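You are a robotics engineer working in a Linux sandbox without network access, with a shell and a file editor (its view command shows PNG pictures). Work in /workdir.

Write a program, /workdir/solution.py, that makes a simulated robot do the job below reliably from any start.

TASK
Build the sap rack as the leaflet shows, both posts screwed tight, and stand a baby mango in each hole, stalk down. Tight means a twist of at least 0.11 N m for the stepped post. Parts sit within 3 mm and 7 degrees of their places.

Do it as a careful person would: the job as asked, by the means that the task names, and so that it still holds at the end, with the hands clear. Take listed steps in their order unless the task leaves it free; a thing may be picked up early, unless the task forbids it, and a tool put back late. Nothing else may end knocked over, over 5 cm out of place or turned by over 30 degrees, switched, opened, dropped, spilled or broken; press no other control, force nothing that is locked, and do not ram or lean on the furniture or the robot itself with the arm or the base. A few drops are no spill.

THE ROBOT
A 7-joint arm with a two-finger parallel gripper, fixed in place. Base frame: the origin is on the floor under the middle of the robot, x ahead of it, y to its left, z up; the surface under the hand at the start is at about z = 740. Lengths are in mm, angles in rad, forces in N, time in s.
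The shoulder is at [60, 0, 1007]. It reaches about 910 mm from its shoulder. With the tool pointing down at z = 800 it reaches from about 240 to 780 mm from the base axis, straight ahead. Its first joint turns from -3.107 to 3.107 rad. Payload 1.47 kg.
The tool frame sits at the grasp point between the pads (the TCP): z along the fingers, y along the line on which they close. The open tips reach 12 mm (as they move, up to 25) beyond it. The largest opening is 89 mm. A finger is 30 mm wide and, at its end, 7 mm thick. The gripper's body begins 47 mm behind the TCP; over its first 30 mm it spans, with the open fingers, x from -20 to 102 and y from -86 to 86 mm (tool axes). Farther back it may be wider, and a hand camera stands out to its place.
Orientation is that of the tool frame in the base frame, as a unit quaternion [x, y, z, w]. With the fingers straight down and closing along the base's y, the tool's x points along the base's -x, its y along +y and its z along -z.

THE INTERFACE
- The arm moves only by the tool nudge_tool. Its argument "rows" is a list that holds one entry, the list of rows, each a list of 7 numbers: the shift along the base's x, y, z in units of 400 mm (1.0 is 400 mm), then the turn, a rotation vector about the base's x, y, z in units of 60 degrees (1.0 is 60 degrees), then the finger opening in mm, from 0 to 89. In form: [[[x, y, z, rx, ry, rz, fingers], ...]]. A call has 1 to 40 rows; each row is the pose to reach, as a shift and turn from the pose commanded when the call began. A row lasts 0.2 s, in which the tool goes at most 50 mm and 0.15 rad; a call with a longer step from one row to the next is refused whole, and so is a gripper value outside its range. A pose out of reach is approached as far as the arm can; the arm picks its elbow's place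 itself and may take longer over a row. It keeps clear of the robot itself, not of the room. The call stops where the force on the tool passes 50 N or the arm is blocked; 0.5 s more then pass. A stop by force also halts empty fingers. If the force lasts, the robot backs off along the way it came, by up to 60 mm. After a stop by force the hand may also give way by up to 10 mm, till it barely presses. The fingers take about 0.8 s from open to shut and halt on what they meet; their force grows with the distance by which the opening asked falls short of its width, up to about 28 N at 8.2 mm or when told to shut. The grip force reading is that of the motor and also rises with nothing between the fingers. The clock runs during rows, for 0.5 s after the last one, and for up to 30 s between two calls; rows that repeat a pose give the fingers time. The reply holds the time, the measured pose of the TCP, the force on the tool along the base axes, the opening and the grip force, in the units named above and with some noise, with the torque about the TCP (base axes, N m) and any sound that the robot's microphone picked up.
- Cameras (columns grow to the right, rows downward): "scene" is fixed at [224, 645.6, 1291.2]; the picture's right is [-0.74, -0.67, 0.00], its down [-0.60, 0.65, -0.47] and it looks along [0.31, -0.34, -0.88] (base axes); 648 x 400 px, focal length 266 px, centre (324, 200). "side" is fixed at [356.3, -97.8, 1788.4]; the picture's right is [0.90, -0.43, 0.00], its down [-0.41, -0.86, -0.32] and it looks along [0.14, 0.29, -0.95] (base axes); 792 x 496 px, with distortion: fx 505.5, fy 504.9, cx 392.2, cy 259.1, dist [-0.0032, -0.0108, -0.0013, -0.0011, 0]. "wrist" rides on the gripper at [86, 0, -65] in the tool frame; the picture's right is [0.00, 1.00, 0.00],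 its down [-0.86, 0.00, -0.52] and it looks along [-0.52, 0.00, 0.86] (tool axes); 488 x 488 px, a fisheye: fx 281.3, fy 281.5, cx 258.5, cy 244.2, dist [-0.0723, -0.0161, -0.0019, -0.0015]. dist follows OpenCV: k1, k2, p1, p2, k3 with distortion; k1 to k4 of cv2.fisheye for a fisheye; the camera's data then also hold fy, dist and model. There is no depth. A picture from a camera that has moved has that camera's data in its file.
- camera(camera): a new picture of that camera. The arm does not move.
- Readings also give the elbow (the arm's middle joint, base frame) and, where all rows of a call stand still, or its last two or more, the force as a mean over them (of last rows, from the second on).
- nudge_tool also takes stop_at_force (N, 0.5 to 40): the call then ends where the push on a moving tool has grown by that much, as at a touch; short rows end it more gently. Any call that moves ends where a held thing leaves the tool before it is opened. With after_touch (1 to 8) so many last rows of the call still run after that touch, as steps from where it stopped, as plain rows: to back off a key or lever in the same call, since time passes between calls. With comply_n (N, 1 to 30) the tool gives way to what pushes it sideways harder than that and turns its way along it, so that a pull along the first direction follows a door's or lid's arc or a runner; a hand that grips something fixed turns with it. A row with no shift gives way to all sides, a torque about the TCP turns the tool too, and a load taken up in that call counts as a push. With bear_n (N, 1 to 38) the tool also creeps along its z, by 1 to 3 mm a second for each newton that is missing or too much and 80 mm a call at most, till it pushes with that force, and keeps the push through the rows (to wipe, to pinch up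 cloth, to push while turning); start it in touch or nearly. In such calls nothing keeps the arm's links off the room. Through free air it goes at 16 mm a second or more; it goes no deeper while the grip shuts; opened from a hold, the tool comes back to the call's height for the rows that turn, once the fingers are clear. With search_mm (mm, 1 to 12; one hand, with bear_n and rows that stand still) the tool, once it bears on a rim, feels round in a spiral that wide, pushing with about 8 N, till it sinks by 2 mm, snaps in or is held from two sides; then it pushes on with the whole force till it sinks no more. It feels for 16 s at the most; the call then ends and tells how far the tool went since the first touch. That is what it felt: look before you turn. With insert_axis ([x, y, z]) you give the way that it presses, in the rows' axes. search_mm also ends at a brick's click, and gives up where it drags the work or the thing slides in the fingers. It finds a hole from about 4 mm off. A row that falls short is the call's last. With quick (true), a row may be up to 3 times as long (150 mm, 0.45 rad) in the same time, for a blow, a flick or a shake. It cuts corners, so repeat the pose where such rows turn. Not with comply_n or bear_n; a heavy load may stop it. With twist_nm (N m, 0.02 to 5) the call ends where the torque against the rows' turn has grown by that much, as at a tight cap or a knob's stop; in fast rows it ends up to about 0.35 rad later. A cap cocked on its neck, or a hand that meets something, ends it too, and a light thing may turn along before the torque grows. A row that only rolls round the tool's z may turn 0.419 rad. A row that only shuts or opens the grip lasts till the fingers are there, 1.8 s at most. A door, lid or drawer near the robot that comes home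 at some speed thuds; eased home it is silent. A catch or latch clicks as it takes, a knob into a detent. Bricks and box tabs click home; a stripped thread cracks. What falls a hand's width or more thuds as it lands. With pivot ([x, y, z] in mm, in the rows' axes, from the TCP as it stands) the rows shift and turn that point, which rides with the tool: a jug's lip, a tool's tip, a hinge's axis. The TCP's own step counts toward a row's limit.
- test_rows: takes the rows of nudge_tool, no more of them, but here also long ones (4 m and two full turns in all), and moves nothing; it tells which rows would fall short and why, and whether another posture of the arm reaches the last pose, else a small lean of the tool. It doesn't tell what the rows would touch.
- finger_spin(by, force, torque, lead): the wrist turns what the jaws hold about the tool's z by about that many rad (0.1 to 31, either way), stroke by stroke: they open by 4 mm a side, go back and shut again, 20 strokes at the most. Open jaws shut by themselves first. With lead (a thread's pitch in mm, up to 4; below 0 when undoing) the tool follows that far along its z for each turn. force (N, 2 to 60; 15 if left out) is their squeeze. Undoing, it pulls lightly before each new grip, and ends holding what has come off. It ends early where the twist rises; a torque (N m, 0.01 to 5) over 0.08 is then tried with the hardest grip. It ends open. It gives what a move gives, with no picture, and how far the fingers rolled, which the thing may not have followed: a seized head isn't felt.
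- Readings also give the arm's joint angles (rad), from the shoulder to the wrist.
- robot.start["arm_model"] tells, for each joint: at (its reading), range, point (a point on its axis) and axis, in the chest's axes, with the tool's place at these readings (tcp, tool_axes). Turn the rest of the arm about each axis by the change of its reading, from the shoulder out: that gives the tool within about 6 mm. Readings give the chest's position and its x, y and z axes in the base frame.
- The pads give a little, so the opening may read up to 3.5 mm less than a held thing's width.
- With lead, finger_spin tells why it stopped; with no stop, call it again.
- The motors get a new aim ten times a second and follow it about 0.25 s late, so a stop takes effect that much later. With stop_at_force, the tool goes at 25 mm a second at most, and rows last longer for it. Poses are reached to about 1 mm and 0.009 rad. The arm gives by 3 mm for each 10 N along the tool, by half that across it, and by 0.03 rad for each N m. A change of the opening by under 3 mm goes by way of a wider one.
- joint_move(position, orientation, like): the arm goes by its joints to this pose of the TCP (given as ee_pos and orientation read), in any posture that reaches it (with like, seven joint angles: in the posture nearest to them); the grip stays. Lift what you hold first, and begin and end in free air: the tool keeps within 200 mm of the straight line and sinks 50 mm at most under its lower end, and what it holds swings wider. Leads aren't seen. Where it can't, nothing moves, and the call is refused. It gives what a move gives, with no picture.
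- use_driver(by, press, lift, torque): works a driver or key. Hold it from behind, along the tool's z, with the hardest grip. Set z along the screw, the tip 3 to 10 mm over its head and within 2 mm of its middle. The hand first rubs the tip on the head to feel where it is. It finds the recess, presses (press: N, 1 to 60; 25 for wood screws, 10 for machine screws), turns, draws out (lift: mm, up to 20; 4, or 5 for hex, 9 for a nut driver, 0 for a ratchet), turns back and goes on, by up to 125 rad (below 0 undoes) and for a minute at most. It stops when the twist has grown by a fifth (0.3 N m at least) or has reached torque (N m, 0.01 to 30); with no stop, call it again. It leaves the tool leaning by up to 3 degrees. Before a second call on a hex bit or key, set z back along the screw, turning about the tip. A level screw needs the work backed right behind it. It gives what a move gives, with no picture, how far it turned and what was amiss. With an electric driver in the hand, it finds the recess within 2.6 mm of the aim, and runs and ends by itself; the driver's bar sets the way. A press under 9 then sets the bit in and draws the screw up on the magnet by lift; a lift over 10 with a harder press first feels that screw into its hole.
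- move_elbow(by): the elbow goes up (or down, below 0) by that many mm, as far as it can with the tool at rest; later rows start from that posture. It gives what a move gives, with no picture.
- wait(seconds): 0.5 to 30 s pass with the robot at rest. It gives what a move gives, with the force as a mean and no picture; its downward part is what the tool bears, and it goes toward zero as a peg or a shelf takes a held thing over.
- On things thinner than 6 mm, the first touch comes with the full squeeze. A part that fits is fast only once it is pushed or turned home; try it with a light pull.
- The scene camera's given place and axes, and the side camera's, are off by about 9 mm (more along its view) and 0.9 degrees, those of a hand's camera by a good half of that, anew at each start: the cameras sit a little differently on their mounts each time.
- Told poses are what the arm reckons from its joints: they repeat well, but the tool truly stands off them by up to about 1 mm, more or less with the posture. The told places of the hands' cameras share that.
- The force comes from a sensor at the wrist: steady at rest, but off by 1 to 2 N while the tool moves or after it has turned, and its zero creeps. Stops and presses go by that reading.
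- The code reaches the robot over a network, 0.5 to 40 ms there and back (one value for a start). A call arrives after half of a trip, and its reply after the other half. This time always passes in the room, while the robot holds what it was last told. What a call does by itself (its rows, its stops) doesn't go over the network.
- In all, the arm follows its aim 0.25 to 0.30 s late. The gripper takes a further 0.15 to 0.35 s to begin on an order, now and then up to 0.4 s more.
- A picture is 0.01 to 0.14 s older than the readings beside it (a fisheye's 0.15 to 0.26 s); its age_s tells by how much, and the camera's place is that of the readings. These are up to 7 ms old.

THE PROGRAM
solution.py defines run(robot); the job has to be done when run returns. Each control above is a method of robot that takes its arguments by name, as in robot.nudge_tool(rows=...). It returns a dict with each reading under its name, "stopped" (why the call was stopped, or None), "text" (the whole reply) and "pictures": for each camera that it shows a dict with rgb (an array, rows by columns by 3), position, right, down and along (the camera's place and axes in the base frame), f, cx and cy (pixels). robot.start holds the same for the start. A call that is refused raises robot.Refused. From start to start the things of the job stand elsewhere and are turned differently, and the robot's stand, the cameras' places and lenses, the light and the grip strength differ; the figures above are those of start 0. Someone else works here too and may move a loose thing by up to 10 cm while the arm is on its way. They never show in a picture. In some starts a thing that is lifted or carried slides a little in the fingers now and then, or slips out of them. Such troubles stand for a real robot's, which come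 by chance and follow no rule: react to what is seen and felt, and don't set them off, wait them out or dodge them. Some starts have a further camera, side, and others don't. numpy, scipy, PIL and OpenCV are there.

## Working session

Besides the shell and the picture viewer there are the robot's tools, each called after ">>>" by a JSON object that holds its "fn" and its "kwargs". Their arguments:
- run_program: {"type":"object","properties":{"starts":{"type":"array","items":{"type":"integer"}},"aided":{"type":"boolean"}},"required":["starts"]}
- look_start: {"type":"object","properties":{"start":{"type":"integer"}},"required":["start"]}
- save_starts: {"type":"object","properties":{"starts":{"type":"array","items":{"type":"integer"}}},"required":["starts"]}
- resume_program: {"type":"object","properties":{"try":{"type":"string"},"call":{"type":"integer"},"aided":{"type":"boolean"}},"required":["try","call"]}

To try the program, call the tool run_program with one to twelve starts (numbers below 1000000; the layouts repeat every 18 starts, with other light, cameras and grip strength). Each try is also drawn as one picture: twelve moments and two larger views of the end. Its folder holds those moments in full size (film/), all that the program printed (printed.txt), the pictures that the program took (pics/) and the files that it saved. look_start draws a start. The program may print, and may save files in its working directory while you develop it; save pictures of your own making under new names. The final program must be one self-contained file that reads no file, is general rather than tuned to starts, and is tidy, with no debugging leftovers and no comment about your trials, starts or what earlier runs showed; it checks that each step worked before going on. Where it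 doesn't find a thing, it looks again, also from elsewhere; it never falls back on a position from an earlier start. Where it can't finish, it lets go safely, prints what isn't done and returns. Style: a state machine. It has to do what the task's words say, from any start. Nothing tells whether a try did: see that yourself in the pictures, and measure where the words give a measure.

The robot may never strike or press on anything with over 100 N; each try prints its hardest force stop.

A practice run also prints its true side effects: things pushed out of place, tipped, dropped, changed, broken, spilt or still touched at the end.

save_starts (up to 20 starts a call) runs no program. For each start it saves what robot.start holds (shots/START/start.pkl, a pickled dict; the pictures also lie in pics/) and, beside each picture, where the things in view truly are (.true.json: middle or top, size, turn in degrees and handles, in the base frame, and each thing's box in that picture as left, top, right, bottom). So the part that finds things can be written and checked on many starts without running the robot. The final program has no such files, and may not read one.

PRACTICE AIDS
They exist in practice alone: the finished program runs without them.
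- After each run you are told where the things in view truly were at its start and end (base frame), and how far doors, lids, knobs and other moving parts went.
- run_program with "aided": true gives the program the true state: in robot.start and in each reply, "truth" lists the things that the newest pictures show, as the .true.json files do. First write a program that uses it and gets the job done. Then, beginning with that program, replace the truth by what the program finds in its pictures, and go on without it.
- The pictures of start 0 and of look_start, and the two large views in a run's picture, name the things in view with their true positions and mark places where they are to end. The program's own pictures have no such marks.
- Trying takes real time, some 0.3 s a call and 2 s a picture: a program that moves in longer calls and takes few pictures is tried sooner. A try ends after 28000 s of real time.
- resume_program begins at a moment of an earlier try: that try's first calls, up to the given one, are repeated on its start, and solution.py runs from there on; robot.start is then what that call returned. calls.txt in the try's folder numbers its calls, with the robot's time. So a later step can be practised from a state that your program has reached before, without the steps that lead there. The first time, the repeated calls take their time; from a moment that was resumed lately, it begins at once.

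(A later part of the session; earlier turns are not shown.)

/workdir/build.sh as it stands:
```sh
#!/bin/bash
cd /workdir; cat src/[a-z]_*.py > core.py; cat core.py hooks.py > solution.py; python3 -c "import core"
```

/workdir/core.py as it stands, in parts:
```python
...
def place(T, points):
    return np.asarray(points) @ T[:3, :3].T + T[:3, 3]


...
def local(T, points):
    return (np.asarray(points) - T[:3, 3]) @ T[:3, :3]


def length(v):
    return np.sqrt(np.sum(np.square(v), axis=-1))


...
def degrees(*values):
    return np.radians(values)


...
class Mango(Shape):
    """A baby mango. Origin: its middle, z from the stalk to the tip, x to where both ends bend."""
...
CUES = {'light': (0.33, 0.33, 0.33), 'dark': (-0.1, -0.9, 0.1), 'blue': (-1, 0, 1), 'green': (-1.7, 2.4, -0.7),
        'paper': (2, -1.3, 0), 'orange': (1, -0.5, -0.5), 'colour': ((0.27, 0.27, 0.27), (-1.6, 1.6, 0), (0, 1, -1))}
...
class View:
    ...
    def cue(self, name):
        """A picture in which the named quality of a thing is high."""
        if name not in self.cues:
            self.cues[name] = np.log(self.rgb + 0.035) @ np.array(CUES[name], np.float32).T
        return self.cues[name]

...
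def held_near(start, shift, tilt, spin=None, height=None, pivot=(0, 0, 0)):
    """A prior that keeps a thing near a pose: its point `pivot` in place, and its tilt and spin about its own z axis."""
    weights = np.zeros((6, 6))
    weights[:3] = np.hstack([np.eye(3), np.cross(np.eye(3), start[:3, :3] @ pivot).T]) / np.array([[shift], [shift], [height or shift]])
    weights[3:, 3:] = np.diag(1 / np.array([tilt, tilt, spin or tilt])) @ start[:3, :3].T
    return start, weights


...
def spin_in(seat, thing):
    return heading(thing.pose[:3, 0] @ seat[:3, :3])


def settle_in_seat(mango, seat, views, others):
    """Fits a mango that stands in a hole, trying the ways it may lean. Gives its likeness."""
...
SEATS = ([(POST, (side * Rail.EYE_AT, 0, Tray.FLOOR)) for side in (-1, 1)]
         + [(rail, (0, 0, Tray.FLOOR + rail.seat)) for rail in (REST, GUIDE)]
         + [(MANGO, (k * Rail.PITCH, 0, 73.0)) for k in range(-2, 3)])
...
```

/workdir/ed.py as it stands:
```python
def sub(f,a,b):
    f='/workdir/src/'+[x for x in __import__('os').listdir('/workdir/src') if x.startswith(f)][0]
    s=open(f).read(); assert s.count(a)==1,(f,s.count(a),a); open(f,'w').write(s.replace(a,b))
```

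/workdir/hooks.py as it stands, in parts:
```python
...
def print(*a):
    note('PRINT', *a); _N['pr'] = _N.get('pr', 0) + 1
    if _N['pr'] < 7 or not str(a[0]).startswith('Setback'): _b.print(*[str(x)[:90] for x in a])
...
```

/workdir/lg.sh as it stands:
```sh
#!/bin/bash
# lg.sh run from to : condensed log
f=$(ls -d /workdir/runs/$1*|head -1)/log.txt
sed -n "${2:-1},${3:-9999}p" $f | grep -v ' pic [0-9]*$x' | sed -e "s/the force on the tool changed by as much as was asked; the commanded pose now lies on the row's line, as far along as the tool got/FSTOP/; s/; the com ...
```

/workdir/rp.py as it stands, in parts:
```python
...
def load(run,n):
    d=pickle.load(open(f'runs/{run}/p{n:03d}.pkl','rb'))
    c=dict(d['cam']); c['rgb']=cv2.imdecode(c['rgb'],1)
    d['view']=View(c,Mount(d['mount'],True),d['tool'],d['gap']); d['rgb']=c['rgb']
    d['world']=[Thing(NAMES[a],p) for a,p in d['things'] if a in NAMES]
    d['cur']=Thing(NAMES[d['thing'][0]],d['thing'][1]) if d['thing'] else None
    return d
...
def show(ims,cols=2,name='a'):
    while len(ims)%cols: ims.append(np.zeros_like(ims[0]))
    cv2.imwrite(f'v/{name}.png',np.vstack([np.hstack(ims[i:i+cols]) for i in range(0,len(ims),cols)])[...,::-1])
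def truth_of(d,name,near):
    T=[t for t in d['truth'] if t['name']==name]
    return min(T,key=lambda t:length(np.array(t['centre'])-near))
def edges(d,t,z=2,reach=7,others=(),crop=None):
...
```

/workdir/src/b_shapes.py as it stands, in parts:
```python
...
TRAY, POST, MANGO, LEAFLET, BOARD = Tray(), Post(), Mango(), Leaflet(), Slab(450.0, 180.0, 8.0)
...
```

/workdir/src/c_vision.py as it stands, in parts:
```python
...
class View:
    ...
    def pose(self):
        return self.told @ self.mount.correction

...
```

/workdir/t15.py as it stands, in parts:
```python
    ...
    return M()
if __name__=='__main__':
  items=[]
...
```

```bash
cd /workdir && ./lg.sh 019_start1 275 316 | grep -v 'joint_' | cut -c1-130; cat > /tmp/a.py <<'EOF'
import sys; sys.path.insert(0,'/workdir')
from rp import *
import re
def cms(run):
    L=open(f'runs/{run}/log.txt').read().split('\n'); out=[]
    for i,l in enumerate(L):
        if l.startswith('== check_mango'):
            out.append([int(x.split()[-1]) for x in L[i:i+12] if ' pic ' in x][:2])
    return out
if __name__=='__main__':
  C=cms('019_start1'); ims=[]
  for k in (0,1,3,7):
    D=[load('019_start1',n) for n in C[k]]; W=D[0]['world']; m=[t for t in W if t.shape is MANGO and length(t.at-D[0]['cur'].at)<.1][0]
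    rack=[t for t in W if t.shape is TRAY][0]; seat=min([rack.pose@pose(position=at) for s,at in SEATS if s is MANGO],key=lambda s:length(s[:3,3]-m.at))
    V=[d['view'] for d in D]; lk=settle_in_seat(m,seat,V,W); print(lk,np.degrees(spin_in(seat,m)))
    ims+=[edges(d,m,z=3,reach=4,others=W,crop=(m.at,200)) for d in D]
  show(ims,4)
EOF
cp /tmp/a.py t19.py; python3 t19.py
```

```text
== check_mango after #224
 #225 nudge_ t488 [611.3 95.6 952.2] F[ 0.2 0.1 -0.3] g88.8/0.0 
 #228 pic 49
 #232 pic 50
 >check_mango mango [611.4 99.5 818.5] y26.6 e-76.0 lk0.88 | err [-0.6 0.5 -1.5] true y26 t104
 >rack p tray [508.9 212. 754.7] y-45.0 e-0.0 lk0.92 | err [-0.1 0. -1.3] true y-45 t0 local [152. -6.9 71.8] [-12.4 -6.2]
== grasp after #232
 #233 nudge_ t499 [605.2 110.7 958.9] F[2.5 2.9 0.1] g60.1/0.0 
 #236 pic 51
 #237 nudge_ t505 [596.2 97.1 913.8] F[ 0. 0. -0.3] g60.1/0.0 sf5 
 #239 pic 52
 #240 nudge_ t510 [600.4 94.7 866.9] F[-0.1 -0.5 0.2] g60.1/0.0 sf5 
 #241 nudge_ t511 [600.4 94.6 866.9] F[-0.2 -0.3 0.4] g52.1/0.0 
 #242 nudge_ t513 [600.4 94.7 866.9] F[-0.2 -0.2 0.5] g48.7/0.0 
 #243 nudge_ t514 [600.5 94.6 866.9] F[-0.2 -0.2 0.5] g46.0/0.1 
 #244 nudge_ t515 [600.4 94.7 866.8] F[-0.3 -0.1 0.6] g43.7/1.7 
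 #245 nudge_ t517 [600. 94.2 866.5] F[0.3 0.8 0.5] g41.6/8.9 
 >grasp mango [611.5 99.2 818.7] y27.5 e-75.6 lk0.88 | err [-0.5 0.2 -0.3] true y29 t104
== straighten after #245
 #246 nudge_ t519 [600.1 93.6 872.1] F[ 0. 0. -1.7] g41.6/8.4 
 #247 nudge_ t521 [615.4 105.7 877.2] F[ 0.4 0.1 -0.8] g41.6/8.7 
 #248 nudge_ t523 [615.4 105.9 873.6] F[ 0.3 0.1 -0.8] g41.6/8.9 
 #249 nudge_ t526 [615.1 105.9 868.9] F[-0.1 0.2 -1.6] g41.6/8.4 sf1.2 stopped in row 10: FSTOP 
 #250 nudge_ t527 [615.2 106. 869. ] F[-0. 0.1 -0.3] g51.7/0.1 
 #251 nudge_ t529 [614.5 105.8 929. ] F[0.1 0. 0. ] g51.7/0.0 
 >straighten mango [617.2 103.7 819.6] y-47.0 e-87.6 lk0.88 | err [-0.8 -0.3 -1.4] true y-55 t89
== check_mango after #251
 #252 nudge_ t531 [614.5 105.8 928.9] F[ 0.1 0. -0. ] g88.4/0.1 
 #255 pic 53
 #258 pic 54
 >check_mango mango [618.8 102.8 820.1] y-61.1 e-83.7 lk0.64 | err [ 0.8 -1.2 -0.9] true y-55 t89
 >rack p tray [508.7 211.6 755.2] y-44.9 e0.0 lk0.89 | err [-0.3 -0.4 -0.8] true y-45 t0 local [154.8 0.8 72.8] [-3. 5.5]
== grasp after #258
 #259 nudge_ t540 [605.8 123.6 957.4] F[ 1.7 -1.5 3.2] g59.6/0.1 
 #262 pic 55
0.882594412898425 -178.8153118452198
0.6638092051578474 -173.23297290316012
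0.7141195170733393 -155.74848647756411
0.7485093436180017 -142.6887316769943
```

View /workdir/v/a.png

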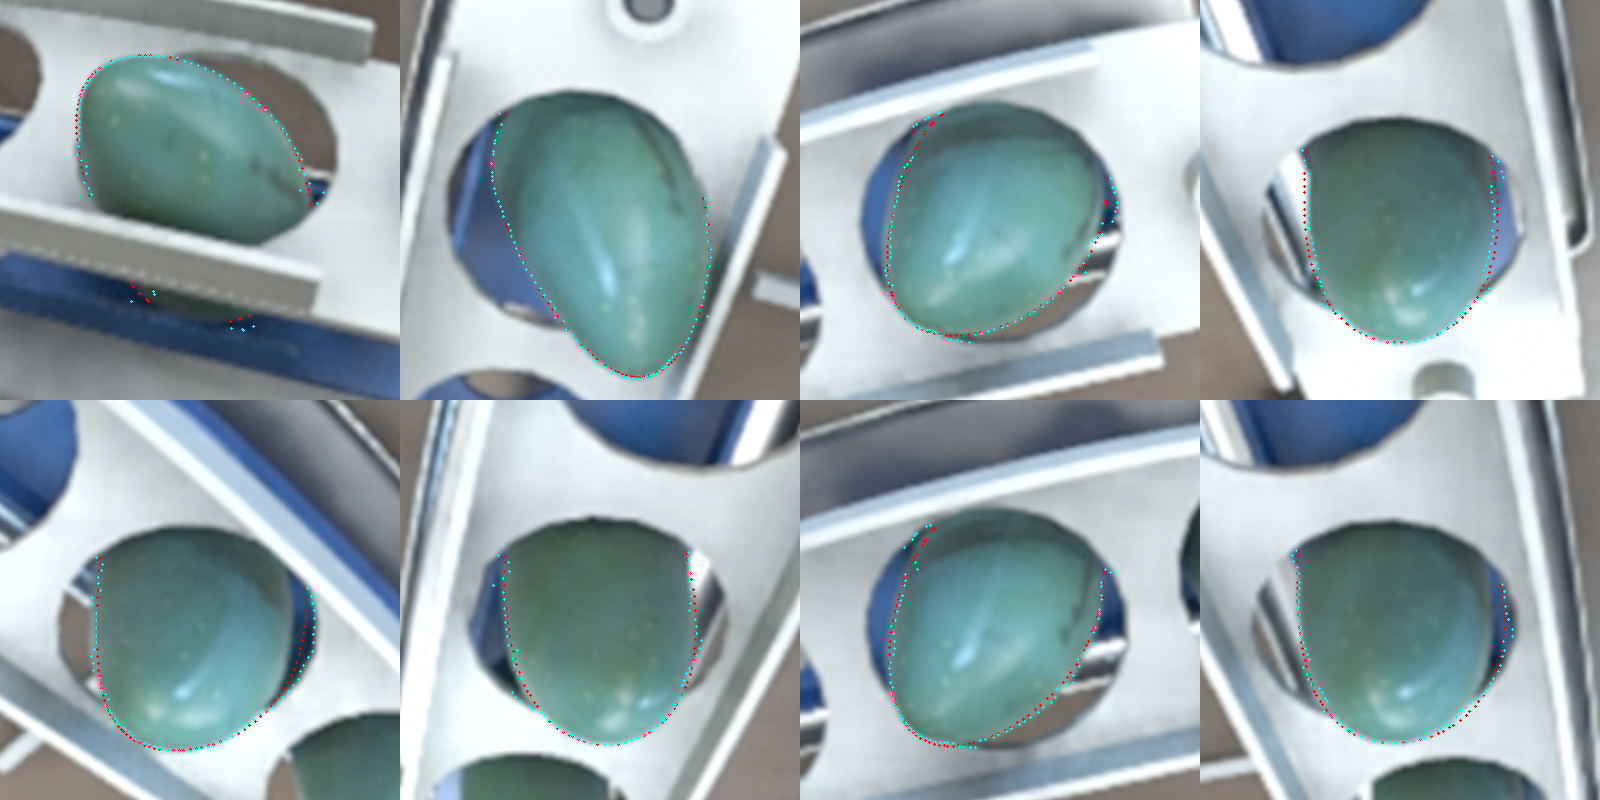

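```bash
cd /workdir && cat > /tmp/e.py <<'EOF'
import sys; sys.path.insert(0,'/workdir')
from ed import sub
sub('c', """'green': (-1.7, 2.4, -0.7),
""", """'green': (-1.7, 2.4, -0.7),
""")
sub('c', """            self.cues[name] = np.log(self.rgb + 0.035) @ np.array(CUES[name], np.float32).T
""", """            self.cues[name] = np.log(self.rgb + 0.035) @ np.array(CUES[name], np.float32).T
            if name == 'green':
                self.cues[name] = np.minimum(self.cues[name], self.cue('not blue') + 0.45)
""")
sub('c', """'paper': (2, -1.3, 0), 'orange': (1, -0.5, -0.5), 'colour'""", """'not blue': (-0.5, 2, -1.5), 'paper': (2, -1.3, 0), 'orange': (1, -0.5, -0.5),
        'colour'""")
sub('d', "held_near(mango.pose, 1.5, 0.15, 0.4, 2, Mango.SEAT_POINT)", "held_near(mango.pose, SP, 0.15, 0.4, 2, Mango.SEAT_POINT)")
sub('d', "def spin_in(", "SP = 1.5\ndef spin_in(")
EOF
python3 /tmp/e.py; ./build.sh; cat > t20.py <<'EOF'
from rp import *
import core
from t19 import cms
E=[]
for run in ('019_start1','019_start2'):
    for c in cms(run):
        D=[load(run,n) for n in c]; W=D[0]['world']; m=[t for t in W if t.shape is MANGO and length(t.at-D[0]['cur'].at)<.1][0]
        rack=[t for t in W if t.shape is TRAY][0]; seat=min([rack.pose@pose(position=at) for s,at in SEATS if s is MANGO],key=lambda s:length(s[:3,3]-m.at))
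        X=[load(run,n) for n in (c[1]+1,c[1]+2)]; X=X if X[1]['gap']<62 and X[1]['gap']>58 else []
        E.append((D,X,W,m,m.pose,seat))
for sp in (1.5,0.4):
  for extra in (0,1):
    core.SP=sp; R=[]
    for D,X,W,m,p0,seat in E:
        if not X: continue
        m.pose=p0; V=[d['view'] for d in D+X*extra]; lk=settle_in_seat(m,seat,V,W); tr=truth_of(D[0],'baby mango',m.at)
        R.append([lk,*(m.at-tr['centre']),np.degrees(np.arccos(m.pose[2,1]))-tr['tilt'],length(local(seat,place(m.pose,Mango.SEAT_POINT))[:2])])
    R=np.array(R); print(sp,extra,len(R),'mean',R.mean(0).round(2).tolist(),'sd',R.std(0).round(2).tolist(),'max',np.abs(R).max(0),'minlk',R[:,0].min().round(2))
EOF
python3 t20.py; ./lg.sh 019_start2 104 200 | grep -v 'joint_\|== choose\|== recover' | cut -c1-120 | grep '>\|plan\|PRINT\|pic\|inhand' | tr '\n' '|' | sed 's/ #[0-9]* pic /p/g; s/|\( >\|PRINT\)/\n\1/g'
```

```text
1.5 0 21 mean [0.87, 0.06, 0.11, -0.81, -0.16, 1.54] sd [0.05, 0.37, 0.4, 0.51, 0.9, 0.84] max [1.  0.6 1.1 1.8 2.  3.1] minlk 0.75
1.5 1 21 mean [0.86, 0.24, 0.04, -0.78, 0.05, 1.95] sd [0.03, 0.41, 0.35, 0.35, 0.55, 0.83] max [0.9 0.9 0.7 1.5 1.3 3.5] minlk 0.78
0.4 0 21 mean [0.84, -0.24, 0.11, -0.88, -0.99, 0.43] sd [0.04, 0.6, 0.46, 0.55, 1.43, 0.31] max [0.9 1.4 1.2 1.8 3.7 1.4] minlk 0.77
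0.4 1 21 mean [0.84, -0.0, 0.12, -0.68, -0.95, 0.72] sd [0.05, 0.51, 0.45, 0.42, 1.29, 0.41] max [0.9 1.2 1.3 1.6 3.5 1.8] minlk 0.69
p21|p22
 >locate d post [823.8 -97.1 797. ] y-63.2 e89.7 lk0.96 | err [-0.2 -0.1 -2. ] true y139 t0| plan cost 11.5 slant 60 roll -0 cam False pull None|p23
 >grasp d post [823.8 -97.2 797.1] y-72.1 e89.4 lk0.96 | err [-0.2 -0.2 -1.9] true y139 t0
PRINT Setback: the stepped post is not where it was.|p24|p25
 >locate d post [824. -96.9 797. ] y-24.2 e89.6 lk0.98 | err [ 0. 0.1 -2. ] true y139 t0| plan cost 12.1 slant 60 roll 0 cam False pull None|p26
 >grasp d post [823.9 -97. 797.4] y-44.4 e89.5 lk0.98 | err [-0.1 -0. -1.6] true y139 t0
PRINT Setback: the stepped post is not where it was.|p27|p28
 >locate d post [823.9 -96.9 796.6] y-1.2 e89.7 lk0.95 | err [-0.1 0.1 -2.4] true y139 t0| plan cost 12.3 slant 72 roll 0 cam False pull None|p29|p30
 >grasp d post [823.7 -96.8 797.7] y-57.2 e89.4 lk0.95 | err [ 2.7 -7.8 -69.3] true y139 t0|p31
 >see_in_hand d post [823.7 -96.8 797.7] y-57.2 e89.4 lk0.34 | err [ 2.7 -6.8 -69.3] true y139 t0| inhand [-55.7 -13.8 24.5] [ 59. -0.5 -18.9]
PRINT Setback: the stepped post is not seen in the fingers.|p32|p33
 >locate d post [826. -96.4 799.7] y-65.3 e89.4 lk0.17 | err [15. 6.6 0.7] true y139 t0| plan cost 12.3 slant 72 roll 0 cam False pull None|p34|p35
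 >locate d post [ 810.8 -103.1 794.3] y99.7 e89.9 lk0.91 | err [-0.2 -0.1 -4.7] true y139 t0| plan cost 12.5 slant 25 roll 0 cam False pull None|p36
 >grasp d post [ 810.9 -103.2 794.3] y-16.2 e89.9 lk0.91 | err [-0.1 -0.2 -4.7] true y139 t0
PRINT Setback: the stepped post is not where it was.|
```

```bash
cd /workdir && wc -l src/*.py
```

```text
  102 src/a_head.py
  268 src/b_shapes.py
  200 src/c_vision.py
  213 src/d_find.py
  132 src/e_arm.py
  153 src/f_plan.py
  235 src/g_parts.py
  520 src/h_job.py
 1823 total
```

```bash
cd /workdir && cat src/a_*.py src/b_*.py
```

```text
"""Builds the sap rack and stands a baby mango, stalk down, in each of its holes.

Lengths are in mm, angles in rad, forces in N. Poses are 4 x 4 matrices in the base frame.
"""
import itertools
from dataclasses import dataclass, field
from functools import cached_property, lru_cache

import cv2
import numpy as np
from scipy.spatial.transform import Rotation

UP = np.array([0.0, 0.0, 1.0])
TABLE = 740.0


# ---------------------------------------------------------------- geometry

def pose(rotation=np.eye(3), position=(0, 0, 0)):
    T = np.eye(4)
    T[:3, :3], T[:3, 3] = rotation, position
    return T


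def turn(vector):
    return Rotation.from_rotvec(vector).as_matrix()


HALF_TURN = pose(turn(np.pi * UP))


def turn_between(A, B):
    """The rotation vector that takes the orientation of pose A to that of pose B."""
    return Rotation.from_matrix(B[..., :3, :3] @ np.swapaxes(A[..., :3, :3], -1, -2)).as_rotvec()


def flat_pose(position, yaw):
    return pose(turn(yaw * UP), position)


def axes_pose(x, z, position):
    """The pose with this z axis and with its x axis as near to x as can be."""
    z = unit(z)
    y = unit(np.cross(z, x))
    return pose(np.column_stack([np.cross(y, z), y, z]), position)


def hand_down(position, yaw, pitch=0.0):
    """A tool pose with the fingers down, and leaning by pitch toward yaw, where its camera looks."""
    return pose(turn(yaw * UP) @ turn([0, -pitch, 0]) @ np.diag([-1.0, 1, -1]), position)


def shifted(T, shift):
    T = np.array(T)
    T[..., :3, 3] += shift
    return T


def stepped(T, step):
    """T after a shift and a turn about its own origin, both along the base axes."""
    return pose(turn(step[3:]) @ T[:3, :3], T[:3, 3] + step[:3])


def inverse(T):
    return pose(T[:3, :3].T, -T[:3, :3].T @ T[:3, 3])


def place(T, points):
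    return np.asarray(points) @ T[:3, :3].T + T[:3, 3]


def place_each(poses, points):
    return points @ poses[:, :3, :3].transpose(0, 2, 1) + poses[:, None, :3, 3]


def local(T, points):
    return (np.asarray(points) - T[:3, 3]) @ T[:3, :3]


def length(v):
    return np.sqrt(np.sum(np.square(v), axis=-1))


def unit(v):
    v = np.asarray(v, float)
    return v / (length(v)[..., None] + 1e-12)


def degrees(*values):
    return np.radians(values)


def full_turn(step, upto=360):
    return np.radians(np.arange(0, upto, step))


def heading(v):
    return np.arctan2(v[1], v[0])


def angle_between(a, b):
    return np.arccos(np.clip(unit(a) @ unit(b), -1, 1))


# ---------------------------------------------------------------- shapes of the things

def block(*excess):
    """Signed distance to a solid, from how far a point lies beyond each of its bounds."""
    excess = np.broadcast_arrays(*excess)
    outside = np.sqrt(sum(np.maximum(e, 0) ** 2 for e in excess))
    return outside + np.minimum(np.maximum.reduce(excess), 0)


def span(value, low, high):
    return np.maximum(low - value, value - high)


def segment(start, end, spacing):
    start, end = np.array(start, float), np.array(end, float)
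    count = max(1, int(length(end - start) / spacing))
    points = start + np.outer((np.arange(count) + 0.5) / count, end - start)
    return np.hstack([points, np.tile(unit(end - start), (count, 1))])


def circle(x, z, radius, count):
    a = (np.arange(count) + 0.5) * 2 * np.pi / count
    c, s = np.cos(a), np.sin(a)
    return np.column_stack([x + radius * c, radius * s, z + 0 * a, -s, c, 0 * a])


class Shape:
    """A rigid body: a signed distance, and edges (point, tangent) that may form its outline."""
    cue = 'light'
    berth = 0.0
    middle = np.zeros(3)
    edges = np.zeros((0, 6))

    def distance(self, p):
        raise NotImplementedError

    @cached_property
    def skin(self):
        """Points all over the surface."""
        return np.vstack([self.outline(eye)[0][::3] for eye in 1000 * np.eye(3) + 1])

    @cached_property
    def size(self):
        return length(self.skin - self.middle).max()

    def gripped(self, across, gap):
        """The shape as it is between pads that close along `across`."""
        return self

    def edges_from(self, eye):
        return self.edges

    def outline(self, eye):
        """Points of the outline as seen from eye, with their outward normals."""
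        edges = self.edges_from(eye)
        points, ray = edges[:, :3], unit(edges[:, :3] - eye)
        normal = np.cross(edges[:, 3:], ray)
        clear = length(normal) > 0.25
        points, ray, normal = points[clear], ray[clear], unit(normal[clear])
        along = (ray[:, None] * np.arange(-28, 28.1, 0.8)[:, None]).astype(np.float32)

        def meets(start, rows):
            return self.distance(start[rows, None].astype(np.float32) + along[rows]).min(1) < 0

        every = np.ones(len(points), bool)
        ahead, behind = meets(points + 0.7 * normal, every), meets(points - 0.7 * normal, every)
        normal[ahead] *= -1
        rim = ahead != behind
        rim[rim] = ~meets(points + 2.5 * normal, rim)
        return points[rim], normal[rim]


class Rail(Shape):
    """A channel with five holes and an eye at each end. Origin: the middle of its underside."""
    HALF, HEIGHT, PLATE, WALL, WALL_HALF, PITCH, EYE_AT = 224.0, 18.0, 4.0, 3.6, 184.0, 76.0, 208.0

    def __init__(self, name, cue, width, hole, eye, collar, seat):
        self.name, self.cue, self.width, self.seat = name, cue, width, seat
        self.hole, self.eye, self.collar = hole / 2, eye / 2, collar / 2
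        x, y, w, edges = self.HALF, width / 2, self.WALL_HALF, []
        lower = [0] if cue == 'blue' else []        # a white rail's shaded sides show no clear lower edge
        for z in lower + [self.PLATE]:
            edges += [circle(k * self.PITCH, z, self.hole, 20) for k in range(-2, 3)]
            for s in (-1, 1):
                edges.append(segment((s * x, -y, z), (s * x, y, z), 7))
                edges += [segment((s * w, t * y, z), (s * x, t * y, z), 10) for t in (-1, 1)]
                if not collar:
                    edges.append(circle(s * self.EYE_AT, z, self.eye, 12))
        for s in (-1, 1):
            for at, z in [(y, z) for z in lower + [self.HEIGHT]] + [(y - self.WALL, self.HEIGHT)]:
                edges.append(segment((-w, s * at, z), (w, s * at, z), 12))
        self.edges = np.vstack(edges)

    def distance(self, p):
        x, y, z = np.abs(p[..., 0]), np.abs(p[..., 1]), p[..., 2]
        to_hole = np.hypot(x - self.PITCH * np.minimum(np.round(x / self.PITCH), 2), y)
        to_eye = np.hypot(x - self.EYE_AT, y)
        half = self.width / 2
        bounds = np.maximum.reduce([x - self.HALF, y - half, self.hole - to_hole, self.eye - to_eye])
        d = np.minimum(block(bounds, span(z, 0, self.PLATE)),
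                       block(x - self.WALL_HALF, span(y, half - self.WALL, half), span(z, 0, self.HEIGHT)))
        if self.collar:
            d = np.minimum(d, block(span(to_eye, self.eye, self.collar), span(z, 0, 17)))
        return d


class Tray(Shape):
    """The drip tray. Origin: the middle of its underside."""
    name = 'drip tray'
    HALF, HALF_WIDTH, HEIGHT, FLOOR, STUD_TOP = 235.0, 55.0, 16.0, 4.0, 15.0

    def __init__(self):
        x, y, z = self.HALF, self.HALF_WIDTH, self.HEIGHT - 1
        self.edges = np.vstack([part for s in (-1, 1) for part in (
            segment((15 - x, s * y, z), (x - 15, s * y, z), 10), segment((s * x, 15 - y, z), (s * x, y - 15, z), 4))])

    def distance(self, p):
        rim = np.maximum(np.abs(p[..., 0]) - self.HALF, np.abs(p[..., 1]) - self.HALF_WIDTH)
        return np.minimum(block(rim, span(p[..., 2], 0, self.FLOOR)),
                          block(span(rim, -7, 0), span(p[..., 2], 0, self.HEIGHT)))

    def outline(self, eye):
        points, tangent = self.edges[:, :3], self.edges[:, 3:]
        normal = unit(np.cross(tangent, points - eye))
        outward = np.cross(tangent, UP)
        outward *= np.sign(np.sum(outward * points, 1))[:, None]
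        return points, normal * np.sign(np.sum(normal * outward, 1))[:, None]


class Post(Shape):
    """The stepped post. Origin: the middle of its foot's underside, z toward the pin."""
    name = 'stepped post'
    cue = 'dark'
    STEPS = ((16.0, 0.0, 22.0), (10.0, 22.0, 80.0), (5.0, 80.0, 97.0), (3.0, 97.0, 102.0))
    HEIGHT, SHAFT = 102.0, 20.0
    middle = np.array([0, 0, 40.0])

    def distance(self, p):
        r = np.hypot(p[..., 0], p[..., 1])
        return np.minimum.reduce([block(r - radius, span(p[..., 2], low, high)) for radius, low, high in self.STEPS])

    def edges_from(self, eye):
        edges = [circle(0, z, 15.6, 18) for z in (0.4, 21.6)] + [circle(0, 79.2, 9.4, 12), circle(0, 101.7, 2.2, 6)]
        for radius, low, high in self.STEPS[:3]:
            spread = np.arccos(min(1, radius / (np.hypot(*eye[:2]) + 1e-9)))
            for a in heading(eye) + np.array([-spread, spread]):
                x, y = radius * np.cos(a), radius * np.sin(a)
                edges.append(segment((x, y, low + 1), (x, y, high - 1), 3))
        return np.vstack(edges)


class Mango(Shape):
    """A baby mango. Origin: its middle, z from the stalk to the tip, x to where both ends bend."""
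    name = 'baby mango'
    cue = 'green'
    HALF, FLATNESS = 54.6, 0.9
    SEAT_POINT = np.array([3.0, 0, -43.0])      # the middle of the girth on which it sits in a hole
    WIDE = (-2.0, -2.1, 5.8, -4.35, 26.6)
    BEND = (2.2, 2.75, 5.5, -0.35, -0.45)

    def __init__(self):
        t, a = np.meshgrid(np.sin(np.linspace(-1.54, 1.54, 51)), np.arange(60) * np.pi / 30, indexing='ij')
        self.grid = self.surface(t, a)
        self.normals = unit(np.cross(self.surface(t, a + 1e-4) - self.grid, self.surface(t + 1e-6, a) - self.grid))

    def surface(self, t, a):
        radius = np.polyval(self.WIDE, t) * np.sqrt(1 - t * t)
        return np.stack([np.polyval(self.BEND, t) + radius * np.cos(a), self.FLATNESS * radius * np.sin(a), self.HALF * t], -1)

    def distance(self, p):
        t = p[..., 2] / self.HALF
        wide = np.polyval(self.WIDE, np.clip(t, -1, 1))
        x, y = (p[..., 0] - np.polyval(self.BEND, np.clip(t, -1, 1))) / wide, p[..., 1] / (self.FLATNESS * wide)
        k = np.sqrt(x * x + y * y + t * t) + 1e-6
        return k * (k - 1) / (np.sqrt((x / wide) ** 2 + (y / (self.FLATNESS * wide)) ** 2 + (t / self.HALF) ** 2) + 1e-9)

    def gripped(self, across, gap):
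        squeezed, depth = Mango(), self.grid @ across
        squeezed.grid = self.grid - max(1 - (gap + 0.6) / np.ptp(depth), 0) * (depth - (depth.max() + depth.min()) / 2)[..., None] * across
        return squeezed

    def outline(self, eye):
        points, normals = self.grid.reshape(-1, 3), self.normals.reshape(-1, 3)
        seen = local(axes_pose([0.6, 0.7, 0.4], -eye, eye), points)
        hull = cv2.convexHull((1000 * seen[:, :2] / seen[:, 2:]).astype(np.float32), returnPoints=False)[:, 0]
        return points[hull], normals[hull]


class Leaflet(Shape):
    """A stiff sheet that leans on a strut. Origin: the middle of its lower edge, y to its back."""
    name = 'leaflet'
    cue = 'colour'
    berth = 15.0
    HALF, BACK, HEIGHT, DEPTH = 210.0, 134.0, 265.0, 193.0

    def __init__(self):
        x, y, z = self.HALF, self.BACK, self.HEIGHT
        corners = [(-x, 0, 0), (x, 0, 0), (x, y, z), (-x, y, z)]
        self.edges = np.vstack([segment(corners[k - 1], corners[k], 10) for k in range(4)])

    def distance(self, p):
        front = (p[..., 2] * self.BACK - p[..., 1] * self.HEIGHT) / np.hypot(self.BACK, self.HEIGHT)
        return block(np.abs(p[..., 0]) - self.HALF, np.maximum(front, p[..., 2] - self.HEIGHT), p[..., 1] - self.DEPTH)

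    def outline(self, eye):
        points = self.edges[:, :3]
        normal = unit(np.cross(self.edges[:, 3:], points - eye))
        return points, normal * np.sign(np.sum(normal * (points - points.mean(0)), 1))[:, None]


class Slab(Shape):
    """A box. Origin: the middle of its underside."""
    name = 'slab'
    cue = 'colour'

    def __init__(self, half_x, half_y, height, berth=0.0):
        self.half, self.height, self.berth = np.array([half_x, half_y]), height, berth
        corners = [(-half_x, -half_y, height), (half_x, -half_y, height), (half_x, half_y, height), (-half_x, half_y, height)]
        self.edges = np.vstack([segment(corners[k - 1], corners[k], 15) for k in range(4)])

    def distance(self, p):
        return block(np.abs(p[..., 0]) - self.half[0], np.abs(p[..., 1]) - self.half[1], span(p[..., 2], 0, self.height))

    outline = Leaflet.outline


REST = Rail('rest rail', 'blue', width=56.0, hole=39.5, eye=22.0, collar=0.0, seat=22.0)
GUIDE = Rail('guide rail', 'light', width=78.0, hole=62.0, eye=12.0, collar=18.0, seat=80.0)
TRAY, POST, MANGO, LEAFLET, BOARD = Tray(), Post(), Mango(), Leaflet(), Slab(450.0, 180.0, 8.0)
SHIRTS = Slab(143.0, 186.0, 40.0, berth=6.0)


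@dataclass(eq=False)
class Thing:
    """A shape at a pose. Its riders are the parts fitted to it, which move with it."""
    shape: Shape
    pose: np.ndarray
    riders: list = field(default_factory=list)
    likeness: float = 0.0
    setbacks: int = 0
    straightenings: int = 0
    came_from: np.ndarray = 0.0

    def move_to(self, new_pose):
        for rider in self.riders:
            rider.pose = new_pose @ inverse(self.pose) @ rider.pose
        self.pose = new_pose

    @property
    def at(self):
        return self.pose[:3, 3]

    @property
    def middle(self):
        return place(self.pose, self.shape.middle)

    @property
    def axis(self):
        return self.pose[:3, 2]

    @property
    def stands(self):
        return self.axis[2] > 0.8

    def distance(self, points):
        return self.shape.distance(local(self.pose, points))
```

```bash
cd /workdir && cat src/c_*.py
```

```text
# ---------------------------------------------------------------- pictures

CUES = {'light': (0.33, 0.33, 0.33), 'dark': (-0.1, -0.9, 0.1), 'blue': (-1, 0, 1), 'green': (-1.7, 2.4, -0.7),
        'not blue': (-0.5, 2, -1.5), 'paper': (2, -1.3, 0), 'orange': (1, -0.5, -0.5),
        'colour': ((0.27, 0.27, 0.27), (-1.6, 1.6, 0), (0, 1, -1))}


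def finger_reach(gap):
    """How far the fingertips stand beyond the TCP at this opening."""
    return 25 - 13 * (max(gap - 5, 0) / 84) ** 2.2


def hand_boxes(gap):
    """The fingers, their links and the palm as (low corner, high corner) in the tool frame."""
    y, tip = gap / 2, finger_reach(gap)
    side = [((-15, y, tip - 12), (15, y + 7, tip)), ((-15, y, tip - 38), (15, y + 12, tip - 12)),
            ((-15, y - 3, tip - 52), (15, y + 21, tip - 36)), ((-9, y, tip - 90), (9, y + 43, tip - 48))]
    mirrored = [((a[0], -b[1], a[2]), (b[0], -a[1], b[2])) for a, b in side]
    return side + mirrored + [((-24, y, -100), (24, y + 26, -47)) for y in (-52, -26, 0, 26)]


def sample(image, uv):
    uv = np.asarray(uv, np.float32)
    grid = uv.reshape(-1, uv.shape[-2], 2) if uv.ndim > 2 else uv[:, None]
    values = cv2.remap(image, grid, None, cv2.INTER_LINEAR, borderMode=cv2.BORDER_CONSTANT)
    return values.reshape(uv.shape[:-1] + image.shape[2:])


def camera_pose(picture):
    return axes_pose(picture['right'], picture['along'], picture['position'])


class View:
    """A picture by the hand's fisheye. `mount` corrects its told pose, alike for all pictures."""

    def __init__(self, picture, mount, tool, gap):
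        self.told = camera_pose(picture)
        self.mount, self.tool = mount, tool
        self.focal = np.array([picture['f'], picture.get('fy', picture['f'])])
        self.centre = np.array([picture['cx'], picture['cy']])
        self.bend = picture['dist'][:4]
        self.rgb = cv2.GaussianBlur(picture['rgb'].astype(np.float32) / 255, (0, 0), 0.6)
        self.cues = {}
        self.open = np.zeros(self.rgb.shape[:2], np.float32)
        self.open[4:-4, 4:-4] = 1
        self.mask_hand(gap)

    @property
    def pose(self):
        return self.told @ self.mount.correction

    def project(self, points):
        p = local(self.pose, points)
        radius = length(p[..., :2]) + 1e-9
        angle = np.arctan2(radius, p[..., 2])
        bent = np.where(angle < 1.3, angle * np.polyval([*self.bend[::-1], 1], angle ** 2), 3 * angle)
        return self.centre + self.focal * p[..., :2] * (bent / radius)[..., None]

    def mask_hand(self, gap):
        rows, columns = np.indices(self.open.shape)
        self.open[np.hypot(columns - self.centre[0], rows - self.centre[1]) > 0.92 * self.focal[0]] = 0
        slack = 1.5 if self.mount.known else 6.0
        for low, high in hand_boxes(gap):
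            ticks = [np.linspace(a - slack, b + slack, 4) for a, b in zip(low, high)]
            uv = self.project(place(self.tool, np.array(list(itertools.product(*ticks)))))
            cv2.fillConvexPoly(self.open, cv2.convexHull(np.round(uv).astype(np.int32)), 0)

    def cue(self, name):
        """A picture in which the named quality of a thing is high."""
        if name not in self.cues:
            self.cues[name] = np.log(self.rgb + 0.035) @ np.array(CUES[name], np.float32).T
            if name == 'green':
                self.cues[name] = np.minimum(self.cues[name], self.cue('not blue') + 0.45)
        return self.cues[name]

    def plan(self, image, points):
        """The image at these points in space, and whether each of them is in sight."""
        uv = self.project(points)
        return sample(image, uv), sample(self.open, uv) > 0.99


@dataclass
class Mount:
    correction: np.ndarray
    known: bool = False


# ---------------------------------------------------------------- fitting shapes to pictures

@dataclass
class Match:
    """Outline points, the pixels that each moves per mm, and how far off its edge was found."""
    points: np.ndarray
    slope: np.ndarray
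    offset: np.ndarray
    strength: np.ndarray


def visible_outline(thing, view, others):
    eye = view.pose[:3, 3]
    points, normals = thing.shape.outline(local(thing.pose, eye))
    world = place(thing.pose, points)
    keep = sample(view.open, view.project(world)) > 0.99 if len(world) else np.zeros(0, bool)
    for other in others:
        sight = thing.middle - eye
        nearest = eye + sight * np.clip((other.middle - eye) @ sight / (sight @ sight), 0, 1)
        if other is not thing and keep.any() and length(other.middle - nearest) < other.shape.size + thing.shape.size:
            rays = world[keep, None] + unit(eye - world[keep])[:, None] * np.arange(3, 140, 3.0)[:, None]
            keep[keep] = other.distance(rays).min(1) > 1.0
    return points[keep], normals[keep]


def match_edges(thing, view, outline, reach):
    """Looks across the outline, `reach` pixels to each side, for the picture's edges."""
    points, normals = place(thing.pose, outline[0]), outline[1] @ thing.pose[:3, :3].T
    uv = view.project(points)
    jacobian = np.stack([view.project(points + step) - uv for step in 0.1 * np.eye(3)], -1) * 10
    tangent = np.einsum('nij,nj->ni', jacobian, unit(np.cross(normals, points - view.pose[:3, 3])))
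    across = unit(np.column_stack([tangent[:, 1], -tangent[:, 0]]))
    across *= np.sign(np.einsum('ni,nij,nj->n', across, jacobian, normals))[:, None]
    ticks = np.arange(-reach - 2.5, reach + 2.6, 0.5)
    lines = uv[:, None] + ticks[:, None] * across[:, None]

    def profile(image):
        return sum(sample(image, lines + k * unit(tangent)[:, None]) for k in (-1, 0, 1)) / 3

    cue = profile(view.cue(thing.shape.cue))
    rise = cue[:, :-4] - cue[:, 4:]
    rise = length(rise) if rise.ndim == 3 else rise
    rise = (rise * (sample(view.open, lines)[:, 2:-2] > 0.99))[:, 3:-3]
    middle = ticks[5:-5]
    appeal = np.sqrt(np.maximum(rise, 0)) * np.exp(-0.5 * (middle / (reach + 1)) ** 2)
    if thing.shape is TRAY:                     # the outermost of the rim's several edges
        appeal = (rise > 0.1) * (rise >= cv2.dilate(rise, np.ones((1, 3)))) * (middle + reach + 1)
    best = np.argmax(appeal, 1)
    rows = np.arange(len(points))[:, None]
    strength = rise[rows[:, 0], best] * (best > 0) * (best < len(middle) - 1)
    colours = profile(view.rgb)[rows, best[:, None] + np.arange(1, 10)]
    steps = np.maximum(np.einsum('nkc,nc->nk', np.diff(colours, axis=1), colours[:, -1] - colours[:, 0]), 0) ** 2
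    offset = middle[best] + steps @ np.arange(-1.75, 2, 0.5) / (steps.sum(1) + 1e-12)
    return Match(points, np.einsum('ni,nij->nj', across, jacobian), offset, strength)


def held_near(start, shift, tilt, spin=None, height=None, pivot=(0, 0, 0)):
    """A prior that keeps a thing near a pose: its point `pivot` in place, and its tilt and spin about its own z axis."""
    weights = np.zeros((6, 6))
    weights[:3] = np.hstack([np.eye(3), np.cross(np.eye(3), start[:3, :3] @ pivot).T]) / np.array([[shift], [shift], [height or shift]])
    weights[3:, 3:] = np.diag(1 / np.array([tilt, tilt, spin or tilt])) @ start[:3, :3].T
    return start, weights


def fit(things, views, priors, reaches=(8, 4, 2), others=(), mount=None):
    """Moves the things (and the camera's mount, if given) till their outlines meet the pictures' edges."""
    size = 6 * len(things) + 6
    for reach in reaches:
        pairs = [(k, piece, view, visible_outline(piece, view, others))
                 for k, thing in enumerate(things) for piece in [thing] + thing.riders for view in views]
        for _ in range(3):
            rows, offsets, weights = [np.zeros((0, size))], [[]], [[]]
            for k, piece, view, outline in pairs:
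                if len(outline[0]) < 4:
                    continue
                m = match_edges(piece, view, outline, reach)
                row = np.zeros((len(m.points), size))
                row[:, 6 * k:6 * k + 6] = np.hstack([m.slope, np.cross(m.points - things[k].at, m.slope)])
                if view.mount is mount:
                    R, eye = view.pose[:3, :3], view.pose[:3, 3]
                    row[:, -6:] = -np.hstack([m.slope @ R, np.cross(m.points - eye, m.slope) @ R])
                rows.append(row)
                offsets.append(m.offset)
                weights.append(np.clip(m.strength / 0.25, 0, 1))
            A, b, w = np.vstack(rows), np.concatenate(offsets), np.concatenate(weights)
            pulls = [(k, weight, np.r_[start[:3, 3] - things[k].at, turn_between(things[k].pose, start)])
                     for k, (start, weight) in enumerate(priors)]
            drift = np.zeros(6) if mount is None else -np.r_[mount.correction[:3, 3], turn_between(pose(), mount.correction)]
            pulls.append((len(things), np.diag([1 / 6] * 3 + [1 / 0.015] * 3), drift))
            H, g = np.zeros((size, size)), np.zeros(size)
            for k, weight, error in pulls:
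                H[6 * k:6 * k + 6, 6 * k:6 * k + 6] = weight.T @ weight
                g[6 * k:6 * k + 6] = weight.T @ weight @ error
            step = np.zeros(size)
            for scale in (0.6, 0.3, 0.2, 0.2):
                robust = w / (1 + ((b - A @ step) / (0.2 + scale * reach)) ** 2) ** 2
                step = np.linalg.solve(H + A.T @ (A * robust[:, None]), g + A.T @ (robust * b))
            for k, thing in enumerate(things):
                thing.move_to(stepped(thing.pose, step[6 * k:6 * k + 6]))
            if mount is not None:
                mount.correction = mount.correction @ stepped(pose(), step[-6:])


def edge_support(thing, view, others=()):
    """The share of the outline in sight that lies on an edge, and how many points are in sight."""
    outline = visible_outline(thing, view, others)
    if len(outline[0]) < 4:
        return 0.0, 0
    m = match_edges(thing, view, outline, 4)
    near = np.abs(m.offset) < np.maximum(1.2, 0.9 * length(m.slope))
    return float(np.mean(np.clip(m.strength / 0.2, 0, 1) * near)), len(m.offset)
```

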